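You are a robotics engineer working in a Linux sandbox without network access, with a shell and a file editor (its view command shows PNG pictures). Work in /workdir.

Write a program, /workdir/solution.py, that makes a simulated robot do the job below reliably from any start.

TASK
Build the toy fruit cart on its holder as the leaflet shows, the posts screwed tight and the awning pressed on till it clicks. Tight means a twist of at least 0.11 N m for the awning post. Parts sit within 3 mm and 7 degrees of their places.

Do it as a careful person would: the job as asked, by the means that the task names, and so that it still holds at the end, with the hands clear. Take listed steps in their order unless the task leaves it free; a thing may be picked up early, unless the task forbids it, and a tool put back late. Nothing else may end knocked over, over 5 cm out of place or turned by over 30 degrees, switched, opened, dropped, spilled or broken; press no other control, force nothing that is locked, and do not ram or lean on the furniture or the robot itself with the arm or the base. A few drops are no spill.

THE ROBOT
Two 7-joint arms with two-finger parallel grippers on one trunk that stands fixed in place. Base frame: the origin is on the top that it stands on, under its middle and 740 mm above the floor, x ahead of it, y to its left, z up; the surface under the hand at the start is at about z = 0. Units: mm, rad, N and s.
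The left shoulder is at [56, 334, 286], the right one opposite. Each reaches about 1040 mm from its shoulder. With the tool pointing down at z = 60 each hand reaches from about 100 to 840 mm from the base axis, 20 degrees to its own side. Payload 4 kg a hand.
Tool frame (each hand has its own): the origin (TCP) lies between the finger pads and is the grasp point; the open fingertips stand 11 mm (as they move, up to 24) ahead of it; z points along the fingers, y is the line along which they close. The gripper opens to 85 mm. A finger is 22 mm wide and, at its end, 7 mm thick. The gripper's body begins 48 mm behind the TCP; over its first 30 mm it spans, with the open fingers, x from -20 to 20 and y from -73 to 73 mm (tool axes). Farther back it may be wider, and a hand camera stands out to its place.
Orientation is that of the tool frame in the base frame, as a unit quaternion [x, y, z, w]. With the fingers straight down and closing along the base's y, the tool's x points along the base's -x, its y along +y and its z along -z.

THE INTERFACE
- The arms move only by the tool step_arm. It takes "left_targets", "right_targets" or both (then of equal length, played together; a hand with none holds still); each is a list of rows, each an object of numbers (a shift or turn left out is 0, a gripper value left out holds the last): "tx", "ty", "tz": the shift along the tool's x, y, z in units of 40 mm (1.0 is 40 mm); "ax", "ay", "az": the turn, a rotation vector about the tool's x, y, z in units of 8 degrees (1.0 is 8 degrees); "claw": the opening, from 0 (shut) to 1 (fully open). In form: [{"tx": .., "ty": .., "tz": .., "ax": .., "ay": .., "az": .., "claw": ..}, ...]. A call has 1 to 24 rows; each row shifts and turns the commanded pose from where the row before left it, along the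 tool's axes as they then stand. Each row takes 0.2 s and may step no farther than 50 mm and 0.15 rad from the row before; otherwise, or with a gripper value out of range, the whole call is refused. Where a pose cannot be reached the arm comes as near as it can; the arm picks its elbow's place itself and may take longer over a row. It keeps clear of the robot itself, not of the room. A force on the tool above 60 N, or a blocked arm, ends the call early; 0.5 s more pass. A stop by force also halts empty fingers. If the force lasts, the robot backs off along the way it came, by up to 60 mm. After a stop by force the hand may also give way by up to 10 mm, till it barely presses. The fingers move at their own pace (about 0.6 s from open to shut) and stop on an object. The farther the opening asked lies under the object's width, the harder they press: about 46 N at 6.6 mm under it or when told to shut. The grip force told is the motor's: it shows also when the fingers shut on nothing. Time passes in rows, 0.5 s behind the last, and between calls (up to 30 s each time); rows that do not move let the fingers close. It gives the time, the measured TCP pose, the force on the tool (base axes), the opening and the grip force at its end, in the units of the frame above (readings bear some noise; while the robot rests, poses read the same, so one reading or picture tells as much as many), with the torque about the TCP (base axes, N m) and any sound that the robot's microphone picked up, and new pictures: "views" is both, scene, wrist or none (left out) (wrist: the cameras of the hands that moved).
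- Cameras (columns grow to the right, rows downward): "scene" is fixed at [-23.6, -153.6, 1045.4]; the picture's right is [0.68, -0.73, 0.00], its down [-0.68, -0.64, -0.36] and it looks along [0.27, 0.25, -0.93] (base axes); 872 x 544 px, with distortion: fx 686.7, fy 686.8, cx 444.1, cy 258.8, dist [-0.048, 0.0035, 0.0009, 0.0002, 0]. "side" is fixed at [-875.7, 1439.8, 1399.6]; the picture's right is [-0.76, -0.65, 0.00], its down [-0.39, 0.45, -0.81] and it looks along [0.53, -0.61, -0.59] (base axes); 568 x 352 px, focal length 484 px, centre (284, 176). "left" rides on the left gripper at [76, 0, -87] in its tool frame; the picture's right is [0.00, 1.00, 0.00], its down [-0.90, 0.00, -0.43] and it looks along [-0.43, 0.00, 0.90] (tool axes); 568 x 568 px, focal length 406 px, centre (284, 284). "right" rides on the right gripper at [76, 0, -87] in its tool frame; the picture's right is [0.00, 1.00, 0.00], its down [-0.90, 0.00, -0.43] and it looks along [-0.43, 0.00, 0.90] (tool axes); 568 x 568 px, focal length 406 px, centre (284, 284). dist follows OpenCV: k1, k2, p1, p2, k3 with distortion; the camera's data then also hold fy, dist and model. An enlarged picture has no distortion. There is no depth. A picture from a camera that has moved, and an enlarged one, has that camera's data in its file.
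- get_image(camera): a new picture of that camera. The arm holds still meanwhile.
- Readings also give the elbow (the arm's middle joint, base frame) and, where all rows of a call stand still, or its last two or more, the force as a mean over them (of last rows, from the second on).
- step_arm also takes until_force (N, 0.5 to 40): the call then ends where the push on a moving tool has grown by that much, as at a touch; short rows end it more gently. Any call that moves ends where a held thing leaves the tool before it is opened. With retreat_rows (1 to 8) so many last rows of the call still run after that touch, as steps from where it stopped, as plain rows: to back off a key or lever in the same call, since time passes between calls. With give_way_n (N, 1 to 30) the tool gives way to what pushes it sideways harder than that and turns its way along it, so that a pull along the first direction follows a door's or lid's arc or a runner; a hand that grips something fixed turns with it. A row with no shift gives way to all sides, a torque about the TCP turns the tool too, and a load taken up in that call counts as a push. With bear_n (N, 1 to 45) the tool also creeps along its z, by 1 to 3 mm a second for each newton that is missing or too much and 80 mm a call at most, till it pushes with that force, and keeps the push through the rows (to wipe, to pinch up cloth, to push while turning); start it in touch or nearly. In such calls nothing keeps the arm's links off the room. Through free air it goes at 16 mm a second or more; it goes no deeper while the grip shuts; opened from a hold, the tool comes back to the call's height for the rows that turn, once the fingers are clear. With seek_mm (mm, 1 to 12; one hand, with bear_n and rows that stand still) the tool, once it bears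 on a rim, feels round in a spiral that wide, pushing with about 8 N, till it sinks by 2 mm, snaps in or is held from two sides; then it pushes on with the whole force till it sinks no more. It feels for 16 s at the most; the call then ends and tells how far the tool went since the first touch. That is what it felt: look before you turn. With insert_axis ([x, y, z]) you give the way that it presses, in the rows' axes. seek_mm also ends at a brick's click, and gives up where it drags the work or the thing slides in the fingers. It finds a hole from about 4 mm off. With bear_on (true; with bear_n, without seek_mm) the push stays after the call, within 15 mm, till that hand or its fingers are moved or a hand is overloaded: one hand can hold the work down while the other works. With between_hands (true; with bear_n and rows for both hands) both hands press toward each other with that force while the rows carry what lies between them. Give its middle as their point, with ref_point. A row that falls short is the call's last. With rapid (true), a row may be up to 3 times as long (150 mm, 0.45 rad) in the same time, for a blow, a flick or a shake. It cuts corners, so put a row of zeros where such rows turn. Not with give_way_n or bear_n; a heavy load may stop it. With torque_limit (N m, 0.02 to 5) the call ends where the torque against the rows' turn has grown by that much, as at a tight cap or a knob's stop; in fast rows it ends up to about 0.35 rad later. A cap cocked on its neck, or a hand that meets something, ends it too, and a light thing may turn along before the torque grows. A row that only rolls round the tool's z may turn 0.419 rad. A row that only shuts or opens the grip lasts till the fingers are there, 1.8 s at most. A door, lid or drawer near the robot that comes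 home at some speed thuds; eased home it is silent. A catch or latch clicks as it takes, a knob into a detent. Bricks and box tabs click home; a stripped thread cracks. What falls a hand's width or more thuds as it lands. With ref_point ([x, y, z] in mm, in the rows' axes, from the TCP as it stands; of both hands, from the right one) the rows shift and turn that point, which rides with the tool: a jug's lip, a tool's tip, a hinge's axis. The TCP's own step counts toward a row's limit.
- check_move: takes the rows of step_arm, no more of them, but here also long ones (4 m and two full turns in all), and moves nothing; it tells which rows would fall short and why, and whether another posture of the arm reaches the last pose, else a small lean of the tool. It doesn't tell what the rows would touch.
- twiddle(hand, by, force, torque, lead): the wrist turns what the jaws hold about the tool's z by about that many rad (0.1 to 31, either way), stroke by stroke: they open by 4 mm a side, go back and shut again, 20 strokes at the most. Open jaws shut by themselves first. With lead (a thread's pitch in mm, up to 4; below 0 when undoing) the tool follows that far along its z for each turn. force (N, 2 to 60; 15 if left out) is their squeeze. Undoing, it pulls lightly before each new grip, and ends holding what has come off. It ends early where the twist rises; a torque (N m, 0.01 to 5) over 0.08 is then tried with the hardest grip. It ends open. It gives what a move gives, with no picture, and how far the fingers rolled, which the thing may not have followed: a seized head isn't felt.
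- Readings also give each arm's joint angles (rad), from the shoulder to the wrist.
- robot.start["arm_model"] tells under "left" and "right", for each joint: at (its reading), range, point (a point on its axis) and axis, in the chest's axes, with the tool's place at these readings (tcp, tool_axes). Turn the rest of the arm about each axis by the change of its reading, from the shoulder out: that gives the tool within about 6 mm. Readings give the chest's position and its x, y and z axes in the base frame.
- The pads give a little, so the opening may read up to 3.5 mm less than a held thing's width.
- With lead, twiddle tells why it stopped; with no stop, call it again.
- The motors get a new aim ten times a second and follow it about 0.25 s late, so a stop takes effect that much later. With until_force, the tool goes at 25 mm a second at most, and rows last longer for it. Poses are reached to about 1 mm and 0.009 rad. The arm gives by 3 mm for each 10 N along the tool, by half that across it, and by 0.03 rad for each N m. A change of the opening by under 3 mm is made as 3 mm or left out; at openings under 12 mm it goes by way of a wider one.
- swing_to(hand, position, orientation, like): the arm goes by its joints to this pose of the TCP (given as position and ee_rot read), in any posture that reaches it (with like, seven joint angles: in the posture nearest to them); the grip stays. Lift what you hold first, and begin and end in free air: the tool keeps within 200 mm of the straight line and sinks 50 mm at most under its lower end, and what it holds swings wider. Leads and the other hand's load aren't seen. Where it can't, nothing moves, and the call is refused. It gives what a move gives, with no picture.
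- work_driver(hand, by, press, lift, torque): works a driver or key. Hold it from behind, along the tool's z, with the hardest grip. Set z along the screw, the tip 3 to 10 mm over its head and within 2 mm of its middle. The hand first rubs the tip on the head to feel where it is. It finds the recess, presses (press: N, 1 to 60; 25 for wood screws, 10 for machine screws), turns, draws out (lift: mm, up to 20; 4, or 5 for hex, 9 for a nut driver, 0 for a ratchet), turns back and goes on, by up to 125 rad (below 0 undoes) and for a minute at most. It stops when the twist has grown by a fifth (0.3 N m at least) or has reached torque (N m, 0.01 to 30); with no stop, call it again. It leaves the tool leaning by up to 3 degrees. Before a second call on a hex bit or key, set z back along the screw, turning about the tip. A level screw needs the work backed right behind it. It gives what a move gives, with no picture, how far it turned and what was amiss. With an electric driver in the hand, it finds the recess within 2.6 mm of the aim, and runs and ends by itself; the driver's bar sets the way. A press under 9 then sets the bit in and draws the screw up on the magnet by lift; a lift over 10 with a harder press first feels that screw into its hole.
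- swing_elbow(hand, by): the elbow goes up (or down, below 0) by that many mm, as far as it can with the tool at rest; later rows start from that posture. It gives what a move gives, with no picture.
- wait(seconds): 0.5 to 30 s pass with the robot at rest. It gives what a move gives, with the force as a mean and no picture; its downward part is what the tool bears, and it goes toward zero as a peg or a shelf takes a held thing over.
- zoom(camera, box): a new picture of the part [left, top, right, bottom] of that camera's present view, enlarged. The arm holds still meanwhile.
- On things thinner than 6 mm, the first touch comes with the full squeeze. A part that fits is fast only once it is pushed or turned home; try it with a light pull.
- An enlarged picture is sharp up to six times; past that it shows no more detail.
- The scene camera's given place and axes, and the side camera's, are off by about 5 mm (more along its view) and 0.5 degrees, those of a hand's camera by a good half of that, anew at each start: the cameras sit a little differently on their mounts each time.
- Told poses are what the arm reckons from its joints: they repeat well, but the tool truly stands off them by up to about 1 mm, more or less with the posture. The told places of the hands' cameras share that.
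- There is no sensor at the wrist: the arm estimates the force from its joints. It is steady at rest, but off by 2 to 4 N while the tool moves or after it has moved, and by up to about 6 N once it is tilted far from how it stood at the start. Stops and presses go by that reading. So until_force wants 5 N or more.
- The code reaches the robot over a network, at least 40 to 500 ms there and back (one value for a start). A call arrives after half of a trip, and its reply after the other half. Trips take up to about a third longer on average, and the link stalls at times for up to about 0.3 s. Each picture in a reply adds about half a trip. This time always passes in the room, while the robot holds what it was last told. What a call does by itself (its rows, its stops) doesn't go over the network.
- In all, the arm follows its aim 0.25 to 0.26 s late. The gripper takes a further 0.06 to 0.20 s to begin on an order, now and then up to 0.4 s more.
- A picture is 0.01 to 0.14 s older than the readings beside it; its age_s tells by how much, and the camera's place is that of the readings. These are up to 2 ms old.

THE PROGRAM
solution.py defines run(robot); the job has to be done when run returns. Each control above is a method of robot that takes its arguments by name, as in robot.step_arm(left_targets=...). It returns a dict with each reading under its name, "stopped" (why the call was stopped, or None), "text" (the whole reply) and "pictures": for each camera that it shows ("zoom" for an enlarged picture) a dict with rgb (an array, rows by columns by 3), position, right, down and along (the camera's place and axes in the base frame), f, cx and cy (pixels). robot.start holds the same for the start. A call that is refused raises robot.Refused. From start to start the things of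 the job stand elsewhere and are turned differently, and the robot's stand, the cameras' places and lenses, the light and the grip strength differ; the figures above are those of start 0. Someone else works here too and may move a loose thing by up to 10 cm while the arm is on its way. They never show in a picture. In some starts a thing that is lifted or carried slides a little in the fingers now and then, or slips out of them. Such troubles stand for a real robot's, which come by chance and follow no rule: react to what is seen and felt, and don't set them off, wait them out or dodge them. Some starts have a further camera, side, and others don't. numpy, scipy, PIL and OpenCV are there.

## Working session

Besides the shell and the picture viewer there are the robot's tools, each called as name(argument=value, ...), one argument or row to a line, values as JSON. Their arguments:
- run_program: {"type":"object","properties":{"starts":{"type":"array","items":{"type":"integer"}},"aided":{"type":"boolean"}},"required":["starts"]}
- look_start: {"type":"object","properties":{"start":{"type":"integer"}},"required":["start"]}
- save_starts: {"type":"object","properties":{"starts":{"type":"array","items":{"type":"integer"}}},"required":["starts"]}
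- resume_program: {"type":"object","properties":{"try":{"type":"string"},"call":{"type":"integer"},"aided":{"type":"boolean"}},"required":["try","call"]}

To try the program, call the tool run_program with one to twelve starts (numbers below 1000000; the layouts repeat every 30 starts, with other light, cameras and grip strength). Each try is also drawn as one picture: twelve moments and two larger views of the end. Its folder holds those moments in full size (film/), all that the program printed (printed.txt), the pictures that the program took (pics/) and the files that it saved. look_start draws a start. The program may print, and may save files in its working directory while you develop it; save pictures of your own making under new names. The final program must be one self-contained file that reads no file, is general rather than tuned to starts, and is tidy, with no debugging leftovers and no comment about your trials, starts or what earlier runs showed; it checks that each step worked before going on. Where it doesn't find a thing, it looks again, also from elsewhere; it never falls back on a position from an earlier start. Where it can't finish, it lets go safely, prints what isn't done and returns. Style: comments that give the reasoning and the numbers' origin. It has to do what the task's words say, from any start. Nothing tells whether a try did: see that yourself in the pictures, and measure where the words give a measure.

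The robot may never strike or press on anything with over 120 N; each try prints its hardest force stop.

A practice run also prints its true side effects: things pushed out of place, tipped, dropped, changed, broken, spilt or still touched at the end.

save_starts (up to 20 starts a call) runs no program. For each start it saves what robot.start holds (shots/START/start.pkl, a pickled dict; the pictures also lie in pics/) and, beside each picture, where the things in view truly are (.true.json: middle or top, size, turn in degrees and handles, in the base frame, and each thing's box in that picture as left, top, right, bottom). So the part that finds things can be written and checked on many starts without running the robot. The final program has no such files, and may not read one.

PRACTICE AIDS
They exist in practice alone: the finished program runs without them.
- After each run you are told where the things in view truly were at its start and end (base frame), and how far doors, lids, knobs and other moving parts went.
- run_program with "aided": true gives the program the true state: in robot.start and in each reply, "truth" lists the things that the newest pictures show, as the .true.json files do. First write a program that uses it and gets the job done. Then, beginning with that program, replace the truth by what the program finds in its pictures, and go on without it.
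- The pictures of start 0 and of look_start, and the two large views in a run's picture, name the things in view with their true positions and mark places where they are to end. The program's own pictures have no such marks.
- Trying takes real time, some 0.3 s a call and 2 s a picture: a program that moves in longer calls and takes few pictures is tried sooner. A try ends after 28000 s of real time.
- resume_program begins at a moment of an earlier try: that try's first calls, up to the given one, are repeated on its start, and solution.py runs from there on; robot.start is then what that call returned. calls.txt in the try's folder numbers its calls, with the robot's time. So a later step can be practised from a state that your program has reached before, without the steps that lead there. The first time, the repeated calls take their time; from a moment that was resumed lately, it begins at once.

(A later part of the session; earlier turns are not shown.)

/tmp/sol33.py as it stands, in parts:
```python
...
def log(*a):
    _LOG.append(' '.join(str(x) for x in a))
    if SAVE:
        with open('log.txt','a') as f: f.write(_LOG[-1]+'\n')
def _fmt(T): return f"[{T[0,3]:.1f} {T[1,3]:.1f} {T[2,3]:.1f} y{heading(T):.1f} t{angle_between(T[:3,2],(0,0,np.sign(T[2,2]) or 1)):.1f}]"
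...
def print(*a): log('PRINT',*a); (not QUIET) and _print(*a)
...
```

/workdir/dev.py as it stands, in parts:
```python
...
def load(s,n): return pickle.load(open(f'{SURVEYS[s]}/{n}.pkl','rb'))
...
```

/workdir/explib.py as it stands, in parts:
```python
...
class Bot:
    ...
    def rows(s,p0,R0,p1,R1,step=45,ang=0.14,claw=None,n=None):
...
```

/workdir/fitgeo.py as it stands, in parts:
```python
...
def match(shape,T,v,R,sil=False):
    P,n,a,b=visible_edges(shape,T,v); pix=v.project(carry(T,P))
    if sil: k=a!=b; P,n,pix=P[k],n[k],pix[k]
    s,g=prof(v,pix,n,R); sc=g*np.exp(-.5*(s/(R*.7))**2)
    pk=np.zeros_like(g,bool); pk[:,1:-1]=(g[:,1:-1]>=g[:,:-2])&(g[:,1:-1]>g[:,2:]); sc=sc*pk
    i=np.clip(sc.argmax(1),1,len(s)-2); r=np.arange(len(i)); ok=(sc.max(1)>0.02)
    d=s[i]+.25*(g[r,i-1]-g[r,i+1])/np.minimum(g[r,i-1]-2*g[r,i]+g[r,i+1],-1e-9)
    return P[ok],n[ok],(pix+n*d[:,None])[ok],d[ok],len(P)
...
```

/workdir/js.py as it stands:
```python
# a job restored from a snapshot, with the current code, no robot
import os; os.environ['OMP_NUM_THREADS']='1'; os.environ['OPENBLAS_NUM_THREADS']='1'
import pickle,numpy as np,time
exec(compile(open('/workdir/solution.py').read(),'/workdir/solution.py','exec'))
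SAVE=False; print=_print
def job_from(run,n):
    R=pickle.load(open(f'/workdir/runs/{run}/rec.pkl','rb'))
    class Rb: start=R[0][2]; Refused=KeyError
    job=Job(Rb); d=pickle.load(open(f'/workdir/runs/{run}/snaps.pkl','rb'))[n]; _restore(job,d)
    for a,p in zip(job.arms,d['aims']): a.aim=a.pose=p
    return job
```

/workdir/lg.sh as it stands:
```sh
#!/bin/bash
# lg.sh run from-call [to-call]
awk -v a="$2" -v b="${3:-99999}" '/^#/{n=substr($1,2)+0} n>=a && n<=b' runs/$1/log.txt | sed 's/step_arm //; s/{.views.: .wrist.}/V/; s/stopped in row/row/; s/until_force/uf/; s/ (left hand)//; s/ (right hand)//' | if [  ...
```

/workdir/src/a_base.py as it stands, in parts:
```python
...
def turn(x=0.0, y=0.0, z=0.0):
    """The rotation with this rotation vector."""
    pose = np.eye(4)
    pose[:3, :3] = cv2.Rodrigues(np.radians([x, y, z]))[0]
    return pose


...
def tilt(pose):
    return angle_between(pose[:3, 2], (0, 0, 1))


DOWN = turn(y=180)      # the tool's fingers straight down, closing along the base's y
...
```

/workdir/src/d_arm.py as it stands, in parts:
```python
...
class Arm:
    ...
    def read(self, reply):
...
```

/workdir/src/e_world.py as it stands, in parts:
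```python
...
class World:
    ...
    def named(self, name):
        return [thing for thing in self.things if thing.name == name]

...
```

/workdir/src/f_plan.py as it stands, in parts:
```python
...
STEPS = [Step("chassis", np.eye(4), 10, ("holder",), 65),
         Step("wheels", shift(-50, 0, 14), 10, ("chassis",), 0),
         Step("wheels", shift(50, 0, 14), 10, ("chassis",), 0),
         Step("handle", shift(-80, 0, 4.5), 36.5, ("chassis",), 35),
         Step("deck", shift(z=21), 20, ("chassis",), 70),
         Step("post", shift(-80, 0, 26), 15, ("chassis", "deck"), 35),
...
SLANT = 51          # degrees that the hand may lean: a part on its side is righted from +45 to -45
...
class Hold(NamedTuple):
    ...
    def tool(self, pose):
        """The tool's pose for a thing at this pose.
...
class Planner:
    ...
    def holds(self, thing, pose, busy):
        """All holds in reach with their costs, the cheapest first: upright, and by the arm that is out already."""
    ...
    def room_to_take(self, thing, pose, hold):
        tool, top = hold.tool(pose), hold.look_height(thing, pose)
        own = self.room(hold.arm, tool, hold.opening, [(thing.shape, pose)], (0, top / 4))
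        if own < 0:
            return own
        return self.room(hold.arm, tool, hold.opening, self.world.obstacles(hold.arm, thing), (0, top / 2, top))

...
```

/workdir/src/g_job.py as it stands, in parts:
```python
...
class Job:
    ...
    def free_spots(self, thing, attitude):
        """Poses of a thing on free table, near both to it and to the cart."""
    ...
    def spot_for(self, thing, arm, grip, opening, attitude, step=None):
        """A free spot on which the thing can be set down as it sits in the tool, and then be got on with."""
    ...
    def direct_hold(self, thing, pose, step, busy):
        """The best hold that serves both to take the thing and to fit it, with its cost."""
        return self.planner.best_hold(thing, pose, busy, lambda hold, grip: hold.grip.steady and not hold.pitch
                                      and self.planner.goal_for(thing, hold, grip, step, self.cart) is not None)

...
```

```bash
cd /workdir && cat > q11.py <<'E'
exec(open('js.py').read())
run='040_start223'
S=pickle.load(open(f'runs/{run}/snaps.pkl','rb')); ks=[k for k in S if S[k]['step']==9]; print(ks)
job=job_from(run,ks[5]); P=job.planner
th=job.world.named('green')[0]; print(_fmt(th.pose), _fmt(job.cart))
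n=0
for cost,h in P.holds(th,th.pose,job.arm):
    grip=inv(h.tool(th.pose))@th.pose
    if tilt(grip@DOWN)>SLANT: continue
    r=P.room_to_take(th,th.pose,h)
    sp=job.spot_for(th,h.arm,grip,h.opening,turn(),STEPS[9]) if r>1 else None
    sp2=job.spot_for(th,h.arm,grip,h.opening,turn()) if r>1 else None
    print(round(cost),h.arm.name,h.grip[:3],h.flip,h.lean,h.opening,round(r,1),round(tilt(grip@DOWN)),sp is not None and _fmt(sp),sp2 is not None and _fmt(sp2))
    n+=1
    if n>14: break
for _,pl in zip(range(16),job.free_spots(th,turn())):
    c,h=job.direct_hold(th,pl,STEPS[9],job.arm); print(_fmt(pl),round(c,1),h and (h.arm.name,h.flip,h.lean,h.opening))
E
time python3 q11.py | head -50; grep -n "== \(fit\|take\|move_aside\|find_again\)\|TROUBLE\|heard\|PRINT" runs/040_start223/log.txt | cut -c1-150 | tail -22
```

```text
[473, 475, 491, 503, 513, 524, 534, 544, 555, 566, 577, 587, 597, 608, 619, 635, 647, 657, 667, 677, 687, 701, 711, 721, 731, 741, 751, 761, 771, 782, 793, 805, 815, 831, 846]
[108.6 48.0 20.5 y108.5 t89.7] [244.0 28.6 16.5 y-90.4 t0.3]
56 right ((0, 0, 12.5), 0, 0) 180 40 58 12.0 50 False False
56 right ((0, 0, 12.5), 0, 0) 0 -40 58 -1.9 50 False False
62 right ((0, 0, 12.5), 0, 0) 180 45 58 7.4 45 False False
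62 right ((0, 0, 12.5), 0, 0) 0 -45 58 -1.9 45 False False
64 right ((0, 0, 12.5), 0, 0) 180 40 52 12.0 50 False False
64 right ((0, 0, 12.5), 0, 0) 0 -40 52 -1.9 50 False False
67 right ((0, 0, 12.5), 0, 0) 0 -49 58 -1.8 41 False False
67 right ((0, 0, 12.5), 0, 0) 180 49 58 5.7 41 False False
70 right ((0, 0, 12.5), 0, 0) 180 45 52 7.4 45 False False
70 right ((0, 0, 12.5), 0, 0) 0 -45 52 -1.9 45 False False
75 right ((0, 0, 12.5), 0, 0) 0 -49 52 -1.8 41 False False
75 right ((0, 0, 12.5), 0, 0) 180 49 52 5.7 41 False False
[150.0 0.0 0.0 y-90.4 t0.0] 45.9 ('right', 0, -8, 58)
[150.0 0.0 0.0 y-0.4 t0.0] 0.0 ('left', 180, 0, 58)
[150.0 0.0 0.0 y89.6 t0.0] 45.9 ('right', 180, -8, 58)
[150.0 0.0 0.0 y179.6 t0.0] 0.0 ('left', 0, 0, 58)
[120.0 0.0 0.0 y-90.4 t0.0] inf None
[120.0 0.0 0.0 y-45.4 t0.0] 9.6 ('left', 0, 8, 58)
[120.0 0.0 0.0 y-0.4 t0.0] 8.2 ('left', 180, 0, 58)
[120.0 0.0 0.0 y44.6 t0.0] 9.6 ('left', 0, 8, 58)
[120.0 0.0 0.0 y89.6 t0.0] inf None
[120.0 0.0 0.0 y134.6 t0.0] 9.6 ('left', 0, -8, 58)
[120.0 0.0 0.0 y179.6 t0.0] 8.2 ('left', 0, 0, 58)
[120.0 0.0 0.0 y-135.4 t0.0] 9.6 ('left', 0, -8, 58)
[150.0 240.0 0.0 y-90.4 t0.0] inf None
[150.0 240.0 0.0 y-45.4 t0.0] 17.6 ('right', 180, -8, 58)
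[150.0 240.0 0.0 y-0.4 t0.0] 17.6 ('right', 180, -8, 58)
[150.0 240.0 0.0 y44.6 t0.0] inf None
1438:!! TROUBLE the green slipped out of the fingers
1439:PRINT Trouble: the green slipped out of the fingers
1440:== find_again green[291.7 76.5 180.2 y19.7 t89.8]
1473:== fit 9
1474:== move_aside green[368.2 95.7 21.3 y59.2 t89.3] green
1475:== take green[368.2 95.7 21.3 y59.2 t89.3] right lean0 pitch-91 flip0 ((0, 0, 12.5), 2.5, 90, 40) o54
1486:!! TROUBLE the green slipped out of the fingers
1487:PRINT Trouble: the green slipped out of the fingers
1488:== find_again green[281.7 208.4 79.1 y-161.5 t89.4]
1521:== fit 9
1522:== take green[292.6 222.5 -0.3 y6.9 t0.7] right lean0 pitch0 flip0 ((0, 0, 12.5), 0, 0, 44) o58
1558:== fit 10
1559:== take awning[443.3 -242.1 -0.0 y7.5 t0.0] right lean0 pitch0 flip180 ((0, 0, 27.6), 4.6, 0, 19.8) o33.8
1569:!! TROUBLE the awning slipped out of the fingers
1570:PRINT Trouble: the awning slipped out of the fingers
1571:== find_again awning[447.2 -240.8 143.5 y7.5 t0.3]
1591:== fit 10
1592:== take awning[447.8 -240.6 0.2 y-174.5 t0.1] right lean0 pitch0 flip0 ((0, 0, 27.6), 4.6, 0, 19.8) o33.8
1619:#893 step_arm right n6 {'bear_n': 30} t=2697 [244.0 29.8 175.3 y-90.2 t0.3] w19.6 F[-3.6 -8.4 29.1] M[0.   0.18 0.04]  heard: snap
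1625:== fit 11
1626:== take sign[365.6 200.5 4.0 y96.3 t0.0] right lean0 pitch0 flip0 ((0, 0, 25), 7, 90, 57.6) o71.6
1658:PRINT The cart is built.
real	0m20.922s
user	0m20.883s
sys	0m0.037s
```

```bash
cd /workdir && grep -n "see_cart\|see_load\|^== \(aim\|take\|calib\|insp\)\|sits_right" runs/040_start223/log.txt | cut -c1-140 | sed -n 1,75p
```

```text
21:== calibrate
30:== calibrate
37:== take wheels[242.8 69.4 24.9 y109.6 t0.0] left lean0 pitch0 flip0 ((0, -36, 0), -9.5, 0, 10.2) o24.2
47:   see_load wheels [149.2 60.3 45.2 y0.5 t0.4] d[ 0.23 -0.25 -0.05 -0.14  0.1  -0.5 ] share 0.86 score 169.35 fit2
55:== take handle[189.7 -58.8 -0.0 y5.4 t0.0] left lean0 pitch0 flip0 ((-35, 0, 5.6), 2.6, 0, 11) o25
64:   see_load handle [152.4 -60.4 19.9 y-0.2 t0.1] d[ 0.43 -0.44  0.1   0.12  0.04  0.32] share 0.95 score 159.70 fit6
72:== take chassis[179.4 306.7 0.0 y83.6 t0.0] left lean-45 pitch0 flip180 ((30, 0, 12), 5, 0, 58) o66
78:== take chassis[181.4 311.0 1.0 y-96.3 t0.1] left lean-45 pitch0 flip180 ((12, 0, 12), 5, 0, 58) o66
87:== aim chassis left lean-45 pitch0 flip180 ((12, 0, 12), 5, 0, 58) o66
89:   see_load chassis [179.1 28.7 71.2 y-90.0 t0.4] d[ 0.14  0.37  0.01  0.02  0.09 -0.15] share 0.69 score 110.88 fit13
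91:   see_cart guide [246.4 32.4 14.3 y-89.7 t0.4] d[ 1.97  3.16 -1.67  0.27  0.29  0.27] share 0.69 score 37.90 fit15
94:   see_load chassis [246.0 32.1 31.4 y-89.5 t0.7] d[-0.05  0.26 -0.05 -0.06  0.07  0.11] share 0.61 score 95.97 fit16
117:== aim chassis left lean-45 pitch0 flip180 ((12, 0, 12), 5, 0, 58) o66
119:   see_load chassis [311.7 32.1 42.4 y-89.7 t0.3] d[ 1.51 -0.38  0.63  0.14 -0.21 -0.25] share 0.67 score 110.85 fit18
121:   see_cart guide [241.5 34.0 14.4 y-90.7 t0.4] d[-4.86  1.53 -1.63  0.32  0.17 -0.93] share 0.67 score 28.54 fit20
124:   see_load chassis [241.6 34.2 30.8 y-90.5 t0.1] d[ 0.12  0.27  0.4  -0.04  0.23 -0.01] share 0.68 score 116.55 fit21
147:== aim chassis left lean-45 pitch0 flip180 ((12, 0, 12), 5, 0, 58) o66
149:   see_load chassis [306.1 33.6 44.0 y-90.6 t0.2] d[ 0.14  0.07  0.29  0.13  0.19 -0.08] share 0.75 score 123.86 fit23
151:   see_cart guide [242.1 33.3 14.5 y-90.7 t0.5] d[ 0.61 -0.65 -1.52  0.47 -0.14 -0.07] share 0.77 score 32.57 fit25
154:   see_load chassis [242.1 33.9 31.6 y-90.6 t0.5] d[-0.14 -0.08 -0.06 -0.07  0.08  0.09] share 0.66 score 109.07 fit26
178:== aim chassis left lean-45 pitch0 flip180 ((12, 0, 12), 5, 0, 58) o66
180:   see_load chassis [308.2 33.0 45.7 y-91.2 t0.5] d[-1.53  0.07 -0.38  0.32  0.76 -0.39] share 0.54 score 94.23 fit28
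182:   see_cart guide [241.7 33.7 14.6 y-90.5 t0.5] d[-0.4   0.47 -1.4   0.4  -0.24  0.24] share 0.66 score 32.77 fit30
185:   see_load chassis [241.3 33.2 31.5 y-90.5 t0.3] d[ 0.16 -0.04 -0.2  -0.29 -0.01  0.18] share 0.59 score 90.80 fit31
213:   see_load chassis [179.4 299.7 19.5 y44.3 t0.6] d[-0.77 -0.43 -0.5   0.09 -0.28  0.17] share 0.82 score 131.04 fit33
221:== inspect
223:== take chassis[179.2 299.7 0.8 y44.7 t0.1] right lean0 pitch0 flip180 ((12, 0, 12), 5, 0, 58) o72
236:== aim chassis right lean0 pitch0 flip180 ((12, 0, 12), 5, 0, 58) o72
239:   see_load chassis [176.7 32.2 69.5 y-90.4 t0.4] d[ 2.17  0.29  0.05  0.03  0.08 -0.05] share 0.92 score 224.32 fit39
241:   see_cart guide [244.3 34.4 16.0 y-90.2 t0.2] d[ 2.61  0.66  0.03 -0.2   0.01  0.27] share 0.47 score 42.48 fit41
244:   see_load chassis [243.7 34.1 32.7 y-89.9 t0.3] d[ 0.34  0.25  0.02  0.02 -0.08 -0.04] share 0.87 score 227.80 fit42
267:== aim chassis right lean0 pitch0 flip180 ((12, 0, 12), 5, 0, 58) o72
269:   see_load chassis [309.4 34.5 46.5 y-90.5 t0.2] d[-0.23 -0.12  0.1  -0.02 -0.11  0.13] share 0.91 score 218.77 fit44
271:   see_cart guide [243.8 35.4 15.9 y-90.5 t0.7] d[-0.53  1.03 -0.1   0.67  0.13 -0.29] share 0.54 score 45.80 fit46
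274:   see_load chassis [243.7 35.7 32.8 y-90.6 t0.6] d[-0.01  0.15  0.03 -0.01 -0.13  0.06] share 0.87 score 227.70 fit47
297:== aim chassis right lean0 pitch0 flip180 ((12, 0, 12), 5, 0, 58) o72
299:   see_load chassis [308.8 34.3 46.0 y-90.6 t0.6] d[ 0.02 -0.09 -0.23 -0.03  0.39  0.02] share 0.91 score 212.39 fit49
301:   see_cart guide [243.3 35.4 15.9 y-90.5 t0.6] d[-0.52  0.03 -0.09  0.57 -0.11 -0.01] share 0.57 score 46.03 fit51
304:   see_load chassis [243.8 34.7 32.7 y-90.5 t0.5] d[-0.   -0.2   0.01 -0.02  0.01 -0.09] share 0.86 score 219.16 fit52
328:== aim chassis right lean0 pitch0 flip180 ((12, 0, 12), 5, 0, 58) o72
330:   see_load chassis [308.1 34.6 45.8 y-90.6 t0.2] d[ 0.15 -0.08  0.06  0.05  0.36  0.12] share 0.91 score 225.81 fit54
332:   see_cart guide [243.7 35.3 15.8 y-90.4 t0.5] d[ 0.41 -0.09 -0.17  0.54 -0.05  0.11] share 0.53 score 45.30 fit56
335:   see_load chassis [243.4 35.6 32.2 y-90.6 t0.8] d[-0.18  0.43 -0.08 -0.05 -0.11  0.  ] share 0.89 score 226.16 fit57
362:   see_load chassis [241.9 330.2 20.4 y-90.6 t0.5] d[ 0.08 -0.27  0.3   0.23 -0.26  0.14] share 0.93 score 220.04 fit59
370:== inspect
372:== take chassis[240.3 330.5 0.6 y-90.6 t0.1] right lean8 pitch0 flip0 ((0, 0, 12), 5, 0, 58) o72
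381:== aim chassis right lean8 pitch0 flip0 ((0, 0, 12), 5, 0, 58) o72
383:   see_load chassis [308.0 35.5 44.9 y-90.4 t0.6] d[ 0.43 -0.64 -0.01 -0.09  0.08  0.03] share 0.93 score 213.07 fit65
385:   see_cart guide [243.5 28.7 16.3 y-90.1 t0.2] d[-0.23 -6.6   0.31 -0.04  0.19  0.31] share 0.81 score 100.48 fit67
388:   see_load chassis [244.3 28.6 32.9 y-90.0 t0.4] d[-0.1   0.1   0.01  0.04 -0.07  0.05] share 0.76 score 201.71 fit68
394:   see_load chassis [243.6 28.8 16.9 y-90.0 t0.1] d[ 0.15 -0.3  -0.09 -0.1  -0.01 -0.08] share 0.80 score 188.66 fit70
399:   sits_right chassis [244.0 28.5 17.0 y-90.0 t0.1] d[ 0.44 -0.11  0.64 -0.1  -0.21  0.1 ] share 0.88 score 269.17 fit72
401:== take wheels[-28.5 208.9 24.9 y20.2 t0.0] right lean0 pitch0 flip0 ((0, -36, 0), -9.5, 0, 10.2) o24.2
409:== aim wheels right lean0 pitch0 flip0 ((0, -36, 0), -9.5, 0, 10.2) o24.2
411:   see_load wheels [242.8 76.6 85.9 y-90.6 t0.5] d[-1.18 -0.85 -0.21 -0.18 -0.42  0.39] share 0.70 score 117.24 fit74
413:   see_cart guide [244.0 28.9 16.7 y-90.1 t0.2] d[ 0.54  0.31  0.7  -0.17  0.07 -0.  ] share 0.91 score 145.30 fit76
416:   see_load wheels [243.8 79.0 46.9 y-89.9 t0.5] d[-0.12 -0.1  -0.05  0.34 -0.06 -0.27] share 0.69 score 107.37 fit77
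422:   see_load wheels [244.3 79.4 30.1 y-90.1 t0.2] d[-0.17  0.54 -0.07 -0.19 -0.08 -0.01] share 0.69 score 89.31 fit79
427:   sits_right wheels [244.0 78.5 31.0 y-90.0 t0.3] d[-0.11 -0.4   0.47  0.36  0.15  0.12] share 0.61 score 132.86 fit81
429:== take wheels[149.8 60.1 24.7 y0.0 t0.2] right lean0 pitch0 flip0 ((0, -36, 0), -9.5, 0, 10.2) o24.2
436:== aim wheels right lean0 pitch0 flip0 ((0, -36, 0), -9.5, 0, 10.2) o24.2
439:   see_load wheels [244.1 -22.6 86.0 y90.3 t0.8] d[ 0.66  0.62  0.17 -0.03  0.23  0.12] share 0.80 score 146.33 fit83
441:   see_cart guide [243.6 27.9 16.4 y-90.1 t0.1] d[-0.34 -1.03  0.35  0.09  0.01 -0.03] share 0.75 score 136.99 fit85
444:   see_load wheels [243.9 -21.8 47.2 y89.8 t0.3] d[-0.01 -0.2  -0.03  0.07 -0.02 -0.06] share 0.67 score 116.37 fit86
450:   see_load wheels [244.0 -21.7 30.8 y89.8 t0.6] d[ 0.12 -0.06 -0.07 -0.25  0.02  0.03] share 0.60 score 94.22 fit88
455:   sits_right wheels [244.0 -22.1 30.4 y89.6 t0.3] d[ 0.47 -0.02  0.11 -0.4   0.09 -0.28] share 0.58 score 135.48 fit90
457:== take handle[152.6 -60.8 0.6 y-0.1 t0.3] left lean0 pitch0 flip0 ((-35, 0, 5.6), 2.6, 0, 11) o25
469:== aim handle left lean0 pitch0 flip0 ((-35, 0, 5.6), 2.6, 0, 11) o25
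472:   see_load handle [207.7 107.5 78.2 y-90.1 t0.1] d[-0.53 -0.54 -0.11 -0.08 -0.05 -0.03] share 0.92 score 137.29 fit92
474:   see_cart guide [244.9 29.4 16.2 y-90.1 t0.3] d[1.31 1.5  0.16 0.07 0.26 0.06] share 1.00 score 56.50 fit94
477:   see_load handle [245.0 108.8 64.6 y-90.1 t0.2] d[-0.08  0.04  0.04  0.05  0.05  0.04] share 0.84 score 138.16 fit95
483:   see_load handle [245.3 109.1 46.0 y-90.2 t0.6] d[-0.15  0.15 -0.14  0.11 -0.16  0.11] share 0.88 score 139.44 fit97
491:   see_load handle [245.5 109.6 21.0 y-89.6 t0.1] d[ 0.09 -0.27 -0.09 -0.12 -0.09 -0.12] share 0.90 score 139.96 fit99
496:   sits_right handle [245.3 108.9 22.5 y-90.5 t3.1] d[ 0.54 -0.16 -0.1  -3.15 -0.49 -0.4 ] share 0.75 score 153.86 fit101
497:== inspect
```

```bash
cd /workdir && cat > q12.py <<'E'
import re,glob,numpy as np
np.set_printoptions(precision=1,suppress=True,linewidth=200)
for p in sorted(glob.glob('runs/03[348]*/log.txt')+glob.glob('runs/040*/log.txt')):
    L=open(p).read().split('\n'); rows=[]; what=''
    for l in L:
        if l.startswith('== aim'): what=' '.join(l.split()[2:5])
        if l.startswith('== inspect'): what='insp'
        m=re.match(r'\s+see_cart guide \[(\S+) (\S+) (\S+) y(\S+) t(\S+)\] d\[(.*)\] share (\S+) score (\S+)',l)
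        if m and float(m[7])>0.27: rows.append((what,np.array([float(m[i]) for i in (1,2,3,4)]),np.array(m[6].split(),float),float(m[7]),float(m[8])))
    if not rows: continue
    home=rows[0][1]-np.r_[rows[0][2][:3],rows[0][2][5]]
    D=np.array([r[1]-home for r in rows]); k=np.linalg.norm(D[:,:2],axis=1).argmax()
    print(p[5:-8],rows[0][0],D[0],rows[0][3],'| all max',np.abs(D).max(0),rows[k][0])
E
python3 q12.py | head -50; sed -n '/^def measure/,/^def /p' src/c_vision.py
```

```text
033_start12 chassis left lean0 [-0.2  0.   0.3  0.2] 0.82 | all max [1.5 1.1 1.2 0.6] sign right lean0
033_start14 chassis left lean8 [-0.1  0.4 -0.   0.2] 0.84 | all max [1.4 1.6 1.1 1.4] handle right lean0
033_start15 chassis right lean0 [ 1.  -0.6 -0.   0.5] 0.78 | all max [2.5 2.  0.9 0.7] sign right lean0
033_start16 chassis right lean0 [-0.6  0.9 -0.4  0.1] 0.81 | all max [1.4 1.7 1.  0.4] purple right lean0
033_start17 chassis right lean0 [-0.7  0.9  0.2  0.2] 0.74 | all max [1.  1.3 1.2 0.5] sign right lean0
033_start19 chassis right lean0 [ 1.1 -0.3 -0.4  0. ] 0.65 | all max [1.9 0.9 0.8 0.5] sign right lean0
033_start21 chassis right lean0 [-0.  -0.9  0.   0.4] 0.78 | all max [1.5 1.8 0.9 0.9] wheels right lean-8
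033_start22 chassis right lean0 [-0.7  1.4  0.2  0.2] 0.82 | all max [1.5 1.4 1.2 1.3] insp
034_start45 chassis right lean0 [-0.  -0.4 -0.2  0.2] 0.8 | all max [0.7 0.8 0.8 0.7] insp
034_start49 chassis right lean0 [ 0.4 -1.2 -0.1  0.1] 0.62 | all max [1.9 1.4 0.8 0.4] sign right lean0
034_start53 chassis right lean8 [-0.9  0.  -0.2  0.3] 0.76 | all max [0.9 0.9 0.8 0.4] post left lean0
034_start55 chassis right lean-8 [ 0.3 -1.4 -0.  -0.3] 0.65 | all max [1.5 1.4 0.9 0.8] sign right lean0
034_start56 chassis right lean0 [-1.2  1.6  0.4  0.7] 0.78 | all max [1.8 1.9 0.9 1.2] purple right lean0
034_start58 chassis right lean0 [ 0.1 -0.4  0.2  0.4] 0.82 | all max [1.1 2.1 1.1 1. ] post right lean0
034_start59 chassis left lean-16 [ 0.8 -0.4  0.5  0.2] 0.88 | all max [1.5 1.9 0.9 0.6] sign right lean0
038_start211 chassis right lean16 [ 0.4 -0.3  0.1  0.3] 0.8 | all max [0.9 1.4 1.1 0.5] post left lean8
038_start213 chassis right lean0 [-0.4 -1.6  0.2  0.1] 0.83 | all max [1.3 1.8 1.  0.5] purple right lean0
038_start220 chassis left lean16 [ 0.1  0.2 -0.   0. ] 0.8 | all max [2.  1.6 0.9 0.4] awning right lean0
038_start228 chassis right lean0 [ 1.5 -0.1  0.4  0.2] 0.88 | all max [2.2 1.7 1.2 1. ] sign right lean0
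038_start230 chassis right lean16 [-0.9  0.1 -0.  -0.2] 0.87 | all max [2.2 1.5 1.1 0.7] orange right lean0
038_start237 chassis right lean16 [-0.1  0.9 -0.3 -0.2] 0.77 | all max [0.8 1.9 1.3 1.1] orange right lean0
038_start45 chassis right lean0 [ 0.  -0.2  0.6  0.3] 0.78 | all max [1.  1.6 1.1 0.4] insp
038_start53 chassis right lean8 [-0.8 -0.2 -0.   0.5] 0.77 | all max [1.  1.2 1.1 0.6] awning right lean0
038_start54 chassis right lean8 [-0.6 -0.6  0.2  0. ] 0.88 | all max [1.  1.4 1.  0.6] post left lean0
040_start210 chassis left lean-16 [ 0.3 -0.5 -0.   0. ] 0.81 | all max [1.5 0.9 1.1 0.7] orange right lean0
040_start212 chassis right lean0 [-0.6 -1.7 -0.3 -0.6] 0.68 | all max [1.5 1.7 0.7 1.7] post right lean0
040_start214 chassis right lean0 [-0.1  1.   0.3  0.5] 0.85 | all max [0.7 1.8 0.6 1.1] insp
040_start215 chassis right lean0 [-0.4  0.2  0.3  0. ] 0.88 | all max [1.6 1.1 1.  1.6] post right lean0
040_start216 chassis right lean0 [ 0.6  0.7 -0.2  0.2] 0.8 | all max [1.1 1.  1.1 1.6] sign right lean-8
040_start218 chassis right lean0 [ 0.9  0.1  0.4 -0.1] 0.9 | all max [1.1 1.2 1.3 0.9] post right lean0
040_start219 chassis left lean8 [ 0.6 -0.5  0.1  0.1] 0.74 | all max [0.9 1.4 0.9 0.5] awning right lean0
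040_start221 chassis left lean8 [ 0.7 -0.   0.1  0. ] 0.86 | all max [0.8 0.4 1.2 0.5] wheels right lean8
040_start223 chassis left lean-45 [ 2.   3.2 -1.7  0.3] 0.69 | all max [2.9 6.2 1.7 0.7] chassis right lean0
040_start237 chassis left lean-40 [ 1.3  1.8 -0.9  0.9] 0.71 | all max [1.3 1.9 1.4 0.9] chassis left lean-40
def measure(shape, pose, views, others, sigma, reaches, axes=None):
    """Fits a pose to the views.

    `sigma` tells how far the pose may be off, as shifts and turns in `axes` (else the base's axes,
    at the thing's middle). `reaches` are the search widths of the rounds. Where the first is wide, an
    edge is easily taken for its neighbour; so the three loosest ways to move are first tried out in full."""
    axes = shift(*carry(pose, shape.middle)) if axes is None else axes
    relative, x = inv(axes) @ pose, np.zeros(6)

    def place(x):
        return axes @ twist(x) @ relative

    for number, reach in enumerate(reaches):
        sets = [Edges(shape, place(x), view, others, reach) for view in views]
        if sum(edges.outline.sum() for edges in sets) < 15:
            return Fit(pose, 0, 0.0, 0.0)
        if number == 0 and reach > 4:
            loosest = np.argsort(np.multiply(sigma, np.repeat([1, math.radians(shape.radius / 2)], 3)))[3:]
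            trials = np.zeros((21 ** 3, 6))
            trials[:, loosest] = list(product(np.linspace(-1.3, 1.3, 21), repeat=3))
            likely = np.exp(-0.05 * np.square(trials).sum(1))
            x = sigma * trials[np.argmax(likely * sum(edges.votes(place, sigma * trials) for edges in sets))]
        else:
            x = least_squares(lambda x: np.concatenate([edges.misses(place(x)) for edges in sets]),
                              edge_weights(sets), max(0.3, reach / 3), sigma, x)
    shown = np.concatenate([edges.borne_out(place(x)) for edges in sets])
    return Fit(place(x), shown.sum(), shown.mean(), sum(edges.closeness(place(x)).sum() for edges in sets))


def calibrate(shape, pose, views, others):
```

```bash
cd /workdir && cat > q13.py <<'E'
import re,glob,collections
st=collections.defaultdict(list)
for p in sorted(glob.glob('runs/03[348]*/log.txt')+glob.glob('runs/040*/log.txt')):
    cur=None
    for l in open(p):
        if l.startswith('== take'): cur=None
        if l.startswith('== aim') and cur is None:
            w=l.split(); cur=[p[5:-8],0]; st[(w[2] if w[2] not in('purple','orange','green') else 'punnet',abs(int(w[4][4:])))].append(cur)
        if cur and l.startswith('#') and "'until_force': 6" in l: cur[1]+=1
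        if l.startswith('   sits_right'): cur=None
for k in sorted(st): v=[x[1] for x in st[k]]; print(k,len(v),sorted(v)[::-1][:14],[x[0] for x in st[k] if x[1]>8])
E
python3 q13.py
```

```text
('awning', 0) 34 [13, 1, 1, 1, 1, 1, 1, 1, 1, 1, 1, 1, 1, 1] ['040_start214']
('chassis', 0) 20 [41, 1, 1, 1, 1, 1, 1, 1, 1, 1, 1, 1, 1, 1] ['040_start223']
('chassis', 8) 8 [1, 1, 1, 1, 1, 1, 1, 1] []
('chassis', 16) 6 [1, 1, 1, 1, 1, 1] []
('chassis', 40) 1 [1] []
('chassis', 45) 1 [41] ['040_start223']
('deck', 0) 29 [1, 1, 1, 1, 1, 1, 1, 1, 1, 1, 1, 1, 1, 1] []
('deck', 16) 5 [1, 1, 1, 1, 1] []
('deck', 24) 2 [1, 0] []
('deck', 32) 2 [2, 1] []
('deck', 40) 1 [1] []
('handle', 0) 27 [2, 2, 2, 2, 2, 2, 2, 2, 2, 2, 2, 2, 2, 2] []
('handle', 8) 3 [2, 2, 2] []
('handle', 16) 4 [2, 2, 2, 2] []
('post', 0) 67 [1, 1, 1, 1, 1, 1, 1, 1, 1, 1, 1, 1, 1, 1] []
('post', 8) 2 [1, 1] []
('punnet', 0) 86 [9, 9, 9, 7, 7, 4, 3, 3, 3, 3, 3, 3, 3, 3] ['034_start58', '038_start237', '040_start223']
('punnet', 8) 14 [21, 9, 4, 3, 2, 2, 2, 2, 1, 1, 1, 1, 1, 1] ['038_start237', '040_start219']
('punnet', 16) 2 [1, 1] []
('punnet', 24) 1 [1] []
('sign', 0) 28 [32, 32, 23, 12, 12, 2, 2, 1, 1, 1, 1, 1, 1, 1] ['033_start14', '033_start15', '033_start16', '033_start17', '033_start19']
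('sign', 8) 4 [3, 2, 1, 1] []
('sign', 16) 1 [1] []
('sign', 24) 1 [1] []
('wheels', 0) 63 [1, 1, 1, 1, 1, 1, 1, 1, 1, 1, 1, 1, 1, 1] []
('wheels', 8) 4 [1, 1, 1, 1] []
('wheels', 16) 1 [1] []
```

```bash
cd /workdir && awk '/^== fit 10/{f=1} f' runs/040_start214/log.txt | grep -v "swung" | sed 's/step_arm //; s/stopped in //; s/until_force/uf/' | cut -c1-165 | sed -n 1,48p
```

```text
== fit 10
== take awning[599.4 -216.7 0.0 y157.7 t0.0] right lean0 pitch0 flip0 ((0, 0, 27.6), 4.6, 0, 19.8) o33.8
#258 left n24  t=917 [318.1 181.5 380.4 y128.2 t0.1] w85.3 F[-0.8 -0.9 -0.3] M[ 0.06 -0.22  0.02]  
#259 left n2  t=918 [319.8 190.6 380.5 y135.1 t0.2] w85.3 F[-1.5 -0.4 -0.2] M[-0.14 -0.21  0.03]  
#260 swing_to left n0  t=922 [488.2 239.7 791.1 y167.8 t60.0] w85.3 F[-0.1 -1.  -1.1] M[-0.08 -0.22  0.08]  
#261 swing_to right n0  t=926 [319.4 -189.7 380.0 y-90.2 t0.2] w47.6 F[ 0.5 -1.9  1.2] M[ 0.33  0.   -0.03]  
#262 right n24  t=931 [600.5 -217.4 116.0 y157.7 t0.4] w34.0 F[-0.4 -0.3  1.6] M[ 0.09 -0.09 -0.11]  
#263 right n3 {'views': 'wrist'} t=932 [600.0 -217.4 83.0 y157.7 t0.4] w33.7 F[ 0.6 -1.   1.2] M[ 0.18 -0.04 -0.09]  
   sight awning [594.6 -219.7 0.2 y157.6 t0.1] d[-4.84 -2.97  0.16 -0.01 -0.11 -0.06] share 0.99 score 497.77 fit140
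#264 right n1  t=934 [594.5 -219.3 70.9 y157.7 t0.2] w33.7 F[-0.4  0.9  1.3] M[-0.15 -0.2  -0.18]  
#265 right n6 {'uf': 10} t=936 [594.5 -219.4 46.7 y157.7 t0.2] w33.7 F[ 0.2 -0.7  0.9] M[ 0.18 -0.16 -0.08]  
#266 right n1  t=937 [594.7 -219.1 47.3 y157.7 t0.2] w20.1 F[ 1.2 -0.2  0.4] M[ 0.05 -0.1  -0.02]  
#267 right n5  t=939 [594.2 -219.5 65.9 y157.7 t0.2] w20.1 F[-2.2  0.  -1.1] M[-0.09 -0.41 -0.37]  
== aim awning right lean0 pitch0 flip0 ((0, 0, 27.6), 4.6, 0, 19.8) o33.8
#268 right n24  t=945 [435.4 31.2 311.2 y-90.2 t0.3] w20.1 F[ 0.4 -0.6 -0.2] M[ 0.22 -0.05 -0.18]  
#269 right n5 {'views': 'wrist'} t=947 [435.5 30.5 203.9 y-90.2 t0.3] w20.1 F[ 0.5 -2.   1.5] M[ 0.28 -0.05  0.  ]  
   see_load awning [436.2 31.9 156.7 y-90.2 t0.4] d[ 1.4   0.43  0.09 -0.09 -0.06 -0.07] share 0.95 score 381.60 fit141
   see_cart guide [345.3 30.2 15.9 y-89.7 t0.3] d[-0.69 -0.11 -0.09 -0.33 -0.1   0.37] share 0.69 score 55.23 fit143
#270 right n8  t=950 [345.0 30.1 204.1 y-89.7 t0.3] w20.1 F[ 1.2 -0.5 -0.2] M[ 0.16  0.05 -0.14]  
#271 right n4 {'views': 'wrist'} t=951 [345.2 29.7 190.9 y-89.7 t0.4] w19.7 F[ 0.2 -1.   0.9] M[ 0.16 -0.12 -0.05]  
   see_load awning [345.6 30.5 143.9 y-89.7 t0.5] d[-0.25 -0.2  -0.2   0.04 -0.05 -0.03] share 0.97 score 402.15 fit144
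#272 right n2  t=953 [345.0 29.6 186.7 y-89.7 t0.4] w19.7 F[-0.6 -0.4  0.1] M[-0.01 -0.25  0.01]  
== insert awning  
#273 right n8 {'uf': 6} t=955 [344.9 30.2 183.0 y-89.7 t0.3] w19.7 F[-1.3 -0.8  4.6] M[ 0.17 -0.45 -0.11] row 6 (right hand): TOUCH 
#274 right n6 {'uf': 6} t=956 [344.9 30.1 182.8 y-89.7 t0.4] w19.7 F[-0.2 -1.6  2.9] M[ 0.39 -0.13 -0.05] row 4 (right hand): TOUCH 
#275 right n3  t=958 [345.0 30.0 186.4 y-89.6 t0.6] w19.7 F[-0.7 -1.2  1.6] M[ 0.15 -0.15 -0.14]  
#276 right n1  t=959 [345.7 29.6 186.6 y-89.6 t0.6] w19.7 F[-1.4  0.9  0.3] M[-0.03 -0.23 -0.19]  
#277 right n8 {'uf': 6} t=960 [345.4 30.6 183.2 y-89.6 t0.3] w19.7 F[-1.1 -1.9  2.1] M[ 0.44 -0.23 -0.09] row 6 (right hand): TOUCH 
#278 right n6 {'uf': 6} t=962 [345.6 30.3 182.8 y-89.7 t0.2] w19.7 F[ 0.3 -0.5  2.1] M[ 0.15 -0.12  0.04] row 4 (right hand): TOUCH 
#279 right n3  t=964 [345.5 29.8 186.2 y-89.7 t0.8] w19.7 F[ 1.  -0.3  1.6] M[ 0.12  0.   -0.19]  
#280 right n1  t=965 [344.6 29.6 187.4 y-89.7 t0.8] w19.7 F[ 1.7 -3.1 -1.1] M[ 0.51  0.11 -0.36]  
#281 right n8 {'uf': 6} t=966 [344.7 29.5 182.5 y-89.8 t0.1] w19.7 F[ 2.  -0.6  1.4] M[ 0.15  0.15 -0.09] row 5 (right hand): TOUCH 
#282 right n6 {'uf': 6} t=968 [344.8 29.7 182.5 y-89.8 t0.2] w19.7 F[ 0.5 -0.9  1.7] M[ 0.09 -0.07 -0.22] row 5 (right hand): TOUCH 
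#283 right n3  t=969 [344.7 29.7 186.5 y-89.4 t0.6] w19.7 F[ 0.7 -1.  -0.2] M[ 0.3  -0.13 -0.26]  
#284 right n1  t=970 [344.4 29.2 186.5 y-89.4 t0.5] w19.7 F[ 0.3 -0.1 -0.1] M[ 0.27 -0.14 -0.24]  
#285 right n8 {'uf': 6} t=972 [344.5 29.2 182.8 y-89.4 t0.3] w19.7 F[0.5 1.4 3. ] M[ 0.12 -0.07 -0.11] row 5 (right hand): TOUCH 
#286 right n6 {'uf': 6} t=974 [344.7 29.3 182.5 y-89.4 t0.1] w19.7 F[ 0.4 -1.   3.2] M[ 0.33 -0.03 -0.31] row 4 (right hand): TOUCH 
#287 right n3  t=975 [344.4 29.1 186.0 y-89.9 t0.7] w19.7 F[ 0.3 -0.1 -1.7] M[ 0.13 -0.06 -0.23]  
#288 right n1  t=976 [345.1 29.9 186.9 y-89.8 t0.8] w19.7 F[-0.2 -1.3 -1.3] M[ 0.21 -0.19 -0.16]  
#289 right n8 {'uf': 6} t=978 [345.0 30.6 182.4 y-90.0 t0.2] w19.7 F[-0.3  0.   0. ] M[ 0.03 -0.28 -0.17] row 5 (right hand): TOUCH 
#290 right n6 {'uf': 6} t=979 [345.2 29.8 182.2 y-89.6 t0.2] w19.7 F[0.2 0.2 2.8] M[ 0.1   0.   -0.17] row 4 (right hand): TOUCH 
#291 right n4  t=981 [344.8 30.3 191.0 y-89.7 t0.5] w19.7 F[0.3 0.2 1.2] M[ 0.05 -0.27 -0.32]  
== aim awning right lean0 pitch0 flip0 ((0, 0, 27.6), 4.6, 0, 19.8) o33.8
#292 right n9 {'views': 'wrist'} t=984 [254.8 30.3 203.7 y-89.6 t0.6] w19.7 F[ 1.2 -1.   0.4] M[0.09 0.04 0.04]  
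   see_load awning [257.4 31.4 156.5 y-89.3 t3.7] d[ 0.75  0.65  0.23 -3.31 -0.51 -0.3 ] share 0.27 score 116.00 fit146
   see_cart guide [345.6 30.6 16.3 y-89.3 t0.2] d[ 0.22  0.58  0.33 -0.14 -0.06  0.36] share 0.70 score 79.60 fit148
#293 right n8  t=986 [345.0 28.9 213.4 y-89.7 t0.4] w19.7 F[0.  0.3 1.2] M[-0.21 -0.12 -0.23]  
#294 right n4 {'views': 'wrist'} t=988 [345.5 29.5 200.4 y-89.6 t0.5] w19.7 F[ 1.1 -2.4  2.5] M[ 0.22  0.07 -0.04]  
```

```bash
cd /workdir && awk '/^== fit 7/{f=1} /^== fit 8/{f=0} f' runs/040_start219/log.txt | grep -v "swung" | sed 's/step_arm //; s/stopped in //; s/until_force/uf/' | cut -c1-165 | tail -34
```

```text
#189 left n5  t=720 [184.0 -330.5 54.8 y179.7 t8.2] w44.0 F[1.4 1.7 0.1] M[-0.37  0.25  0.03]  
== aim purple left lean-8 pitch0 flip0 ((0, 0, 12.5), 0, 0, 44) o58
#190 left n24  t=727 [290.7 70.2 133.9 y89.3 t8.4] w44.0 F[1.8 1.8 0.2] M[-0.28  0.04  0.02]   cpu2
#191 left n3 {'views': 'wrist'} t=728 [290.6 70.6 103.4 y89.4 t8.3] w44.0 F[ 1.9  2.4 -0.7] M[-0.38  0.23 -0.01]  
   see_load purple [290.3 73.6 68.1 y89.2 t0.2] d[0.34 0.2  0.13 0.17 0.05 0.1 ] share 0.80 score 111.00 fit102
   see_cart guide [344.3 30.2 16.7 y-90.5 t0.2] d[-0.22  0.39  0.7   0.16 -0.09 -0.03] share 0.89 score 105.39 fit104
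#192 left n5  t=730 [345.4 71.6 103.0 y89.9 t8.1] w44.0 F[ 0.2  1.9 -1.3] M[-0.3   0.06 -0.1 ]  
#193 left n4 {'views': 'wrist'} t=732 [344.8 70.9 90.2 y89.8 t8.4] w44.0 F[ 2.2 -0.1 -0.1] M[0.12 0.31 0.06]  
   see_load purple [344.5 73.8 54.8 y89.7 t0.2] d[ 0.18 -0.08  0.08 -0.01  0.08 -0.11] share 0.65 score 91.79 fit105
#194 left n2  t=733 [344.9 70.6 86.3 y89.3 t8.2] w44.0 F[0.9 0.5 0.1] M[-0.09  0.18  0.05]  
== insert purple  
#195 left n6 {'uf': 6} t=735 [345.0 71.0 83.4 y89.3 t8.2] w44.0 F[1.3 1.6 0.5] M[-0.24  0.3  -0.08] row 5 (left hand): TOUCH 
#196 left n4 {'uf': 6} t=736 [345.0 71.0 83.4 y89.3 t8.2] w44.0 F[1.7 1.  1. ] M[-0.2   0.38 -0.08] row 2 (left hand): TOUCH 
#197 left n2  t=737 [345.1 70.9 86.2 y89.3 t8.2] w44.0 F[2.2 1.3 0.4] M[-0.2   0.27 -0.01]  
#198 left n1  t=738 [345.5 71.9 86.0 y89.9 t8.5] w44.0 F[ 1.5  0.4 -1.3] M[-0.14  0.15 -0.01]  
#199 left n6 {'uf': 6} t=740 [345.6 71.3 82.9 y89.9 t8.5] w44.0 F[ 0.7  0.6 -0.4] M[0.05 0.1  0.05] row 5 (left hand): TOUCH 
#200 left n4 {'uf': 6} t=741 [345.7 71.1 83.1 y89.8 t8.2] w44.0 F[0.3 0.8 1.8] M[-0.12  0.16  0.01] row 3 (left hand): TOUCH 
#201 left n2  t=742 [345.8 71.3 85.9 y89.8 t8.2] w44.0 F[ 1.6  1.6 -1.6] M[-0.25  0.3  -0.05]  
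#202 left n1  t=743 [343.8 70.8 86.7 y89.3 t8.2] w44.0 F[ 1.5  2.  -1.2] M[-0.3   0.28 -0.08]  
#203 left n6 {'uf': 6} t=744 [343.7 72.1 83.0 y89.3 t8.2] w44.0 F[0.4 2.2 0. ] M[-0.37  0.18 -0.04] row 4 (left hand): TOUCH 
#204 left n4 {'uf': 6} t=745 [343.7 71.9 83.0 y89.6 t8.3] w44.0 F[1.3 1.1 0.3] M[-0.18  0.25  0.05] row 3 (left hand): TOUCH 
#205 left n2  t=746 [343.7 71.7 86.2 y89.6 t8.2] w44.0 F[ 2.2  0.9 -1.6] M[-0.09  0.31 -0.06]  
#206 left n1  t=747 [344.2 70.4 86.3 y89.6 t8.2] w44.0 F[ 1.8  1.  -0.3] M[-0.05  0.19  0.05]  
#207 left n6 {'uf': 6} t=749 [344.7 70.0 83.4 y89.6 t8.2] w44.0 F[1.2 1.7 0.2] M[-0.21  0.2   0.02] row 5 (left hand): TOUCH 
#208 left n4 {'uf': 6} t=750 [344.9 69.7 83.3 y89.5 t8.4] w44.0 F[ 1.6  1.1 -0.4] M[-0.13  0.4   0.09] row 3 (left hand): TOUCH 
#209 left n2  t=751 [345.1 69.9 86.2 y89.6 t8.4] w44.0 F[ 1.2  0.8 -1.5] M[-0.07  0.19 -0.08]  
#210 left n2  t=752 [344.8 72.1 86.7 y89.6 t8.4] w44.0 F[ 3.1  1.  -0.7] M[-0.13  0.29 -0.02]  
#211 left n6 {'uf': 6} t=754 [344.6 72.3 78.4 y89.5 t8.4] w44.0 F[ 1.8  1.8 -0.6] M[-0.18  0.32  0.05] row 6 (left hand): TOUCH 
#212 get_image left n0 {'camera': 'left'}
   see_load purple [344.8 75.2 43.0 y89.7 t0.2] d[-0.06 -0.46 -0.02  0.03  0.08 -0.3 ] share 0.71 score 82.62 fit107
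#213 left n1  t=756 [344.6 72.3 78.4 y89.6 t8.1] w47.6 F[ 1.4  1.  -0.5] M[-0.08  0.14  0.01]  
#214 left n2  t=757 [344.6 72.1 86.1 y89.6 t8.1] w47.6 F[ 1.5  0.6 -1.2] M[-0.07  0.15 -0.1 ]  
#215 left n4 {'views': 'wrist'} t=758 [344.6 72.3 123.2 y89.6 t8.1] w47.6 F[ 3.  -0.1 -0.7] M[0.06 0.51 0.02]  
   sits_right purple [344.4 75.6 42.3 y89.3 t0.4] d[-0.24  1.32 -0.54  0.2  -0.07 -0.18] share 0.87 score 159.53 fit109
```

```bash
cd /workdir && W=170 ./lg.sh 040_start214 292 309 | head -50
```

```text
#292 right n9 V t=984 [254.8 30.3 203.7 y-89.6 t0.6] w19.7 F[ 1.2 -1.   0.4]  
   see_load awning [257.4 31.4 156.5 y-89.3 t3.7] d[ 0.75  0.65  0.23 -3.31 -0.51 -0.3 ] share 0.27 score 116.00 fit146
   swung awning [255.0 30.9 147.4 y-89.4 t1.1] d[ 0.38 -0.04  9.24  0.07 -0.32 -0.24] share 0.96 score 415.83 fit147
   see_cart guide [345.6 30.6 16.3 y-89.3 t0.2] d[ 0.22  0.58  0.33 -0.14 -0.06  0.36] share 0.70 score 79.60 fit148
#293 right n8  t=986 [345.0 28.9 213.4 y-89.7 t0.4] w19.7 F[0.  0.3 1.2]  
#294 right n4 V t=988 [345.5 29.5 200.4 y-89.6 t0.5] w19.7 F[ 1.1 -2.4  2.5]  
   see_load awning [345.8 31.1 144.3 y-89.3 t0.5] d[ 0.06 -0.19 -0.15 -0.05 -0.03 -0.02] share 0.96 score 410.78 fit149
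   swung awning [345.8 31.1 144.4 y-89.3 t0.5] d[ 0.13 -0.19 -0.27 -0.04 -0.07 -0.03] share 0.96 score 412.81 fit150
#295 right n2  t=989 [345.7 29.6 196.4 y-89.6 t0.6] w19.7 F[-0.5  0.  -1.5]  
== insert awning  
#296 right n1  t=990 [347.2 28.4 196.3 y-89.6 t0.3] w19.7 F[-0.2 -1.  -1.2]  
#297 right n8 {'uf': 6} t=992 [346.9 29.1 193.2 y-89.6 t0.2] w19.7 F[ 1.3  0.7 -0.4] row 5: TOUCH 
#298 right n7 {'uf': 6} t=994 [346.8 28.8 193.2 y-89.6 t0.3] w19.7 F[-0.2  1.5  0.2] row 4: TOUCH 
#299 right n2  t=995 [346.5 28.1 196.5 y-89.6 t0.5] w19.7 F[ 1.  -0.5  0.1]  
#300 right n2  t=996 [344.7 29.2 196.1 y-89.6 t0.5] w19.7 F[ 1.  -0.8 -0.2]  
#301 right n8 {'uf': 6} t=998 [345.0 30.7 190.4 y-89.6 t1.1] w19.7 F[0.4 0.6 0.8] row 7: TOUCH 
#302 get_image right n0 {'camera': 'right'}
   see_load awning [345.4 33.6 134.5 y-89.3 t1.6] d[-0.08  0.39 -0.18 -0.17  0.99 -0.08] share 0.98 score 408.10 fit151
   swung awning [345.4 33.7 134.6 y-89.3 t1.8] d[-0.52  0.33 -0.28 -0.18  1.2  -0.08] share 0.98 score 417.87 fit152
== press
#303 right n6 {'bear_n': 15} t=1001 [344.7 31.3 189.6 y-89.5 t1.1] w19.7 F[-1.8 -2.3 13.9]  
#304 right n6 {'bear_n': 22} t=1003 [345.2 30.2 183.7 y-89.6 t0.5] w19.7 F[-0.8 -2.6 12.7]  heard: snap
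#305 right n6 {'bear_n': 7} t=1005 [345.2 30.2 183.8 y-89.5 t0.5] w19.7 F[ 0.  -0.8  6.3]  
#306 right n1  t=1007 [345.2 30.3 183.7 y-89.5 t0.5] w24.8 F[0.7 0.7 2.7]  
#307 right n2  t=1008 [344.9 30.0 189.7 y-89.6 t0.5] w24.8 F[ 0.1 -1.3 -0.1]  
#308 right n3 V t=1009 [344.9 29.7 212.7 y-89.6 t0.5] w24.8 F[ 0.4 -0.9 -0.4]  
   sits_right awning [345.2 31.7 127.7 y-89.3 t0.1] d[-0.27  0.84  0.39  0.15 -0.05  0.07] share 0.99 score 492.74 fit153
== fit 11
== take sign[453.0 175.2 4.0 y93.2 t0.0] right lean0 pitch0 flip0 ((0, 0, 25), 7, 90, 57.6) o71.6
#309 right n19 V t=1014 [451.2 174.7 87.2 y-176.7 t0.2] w72.1 F[-2.4 -1.2  0.5]  
   sight sign [451.1 177.5 4.6 y93.7 t0.3] d[-2.02  2.32  0.64 -0.07 -0.34  0.52] share 0.94 score 54.05 fit154
```

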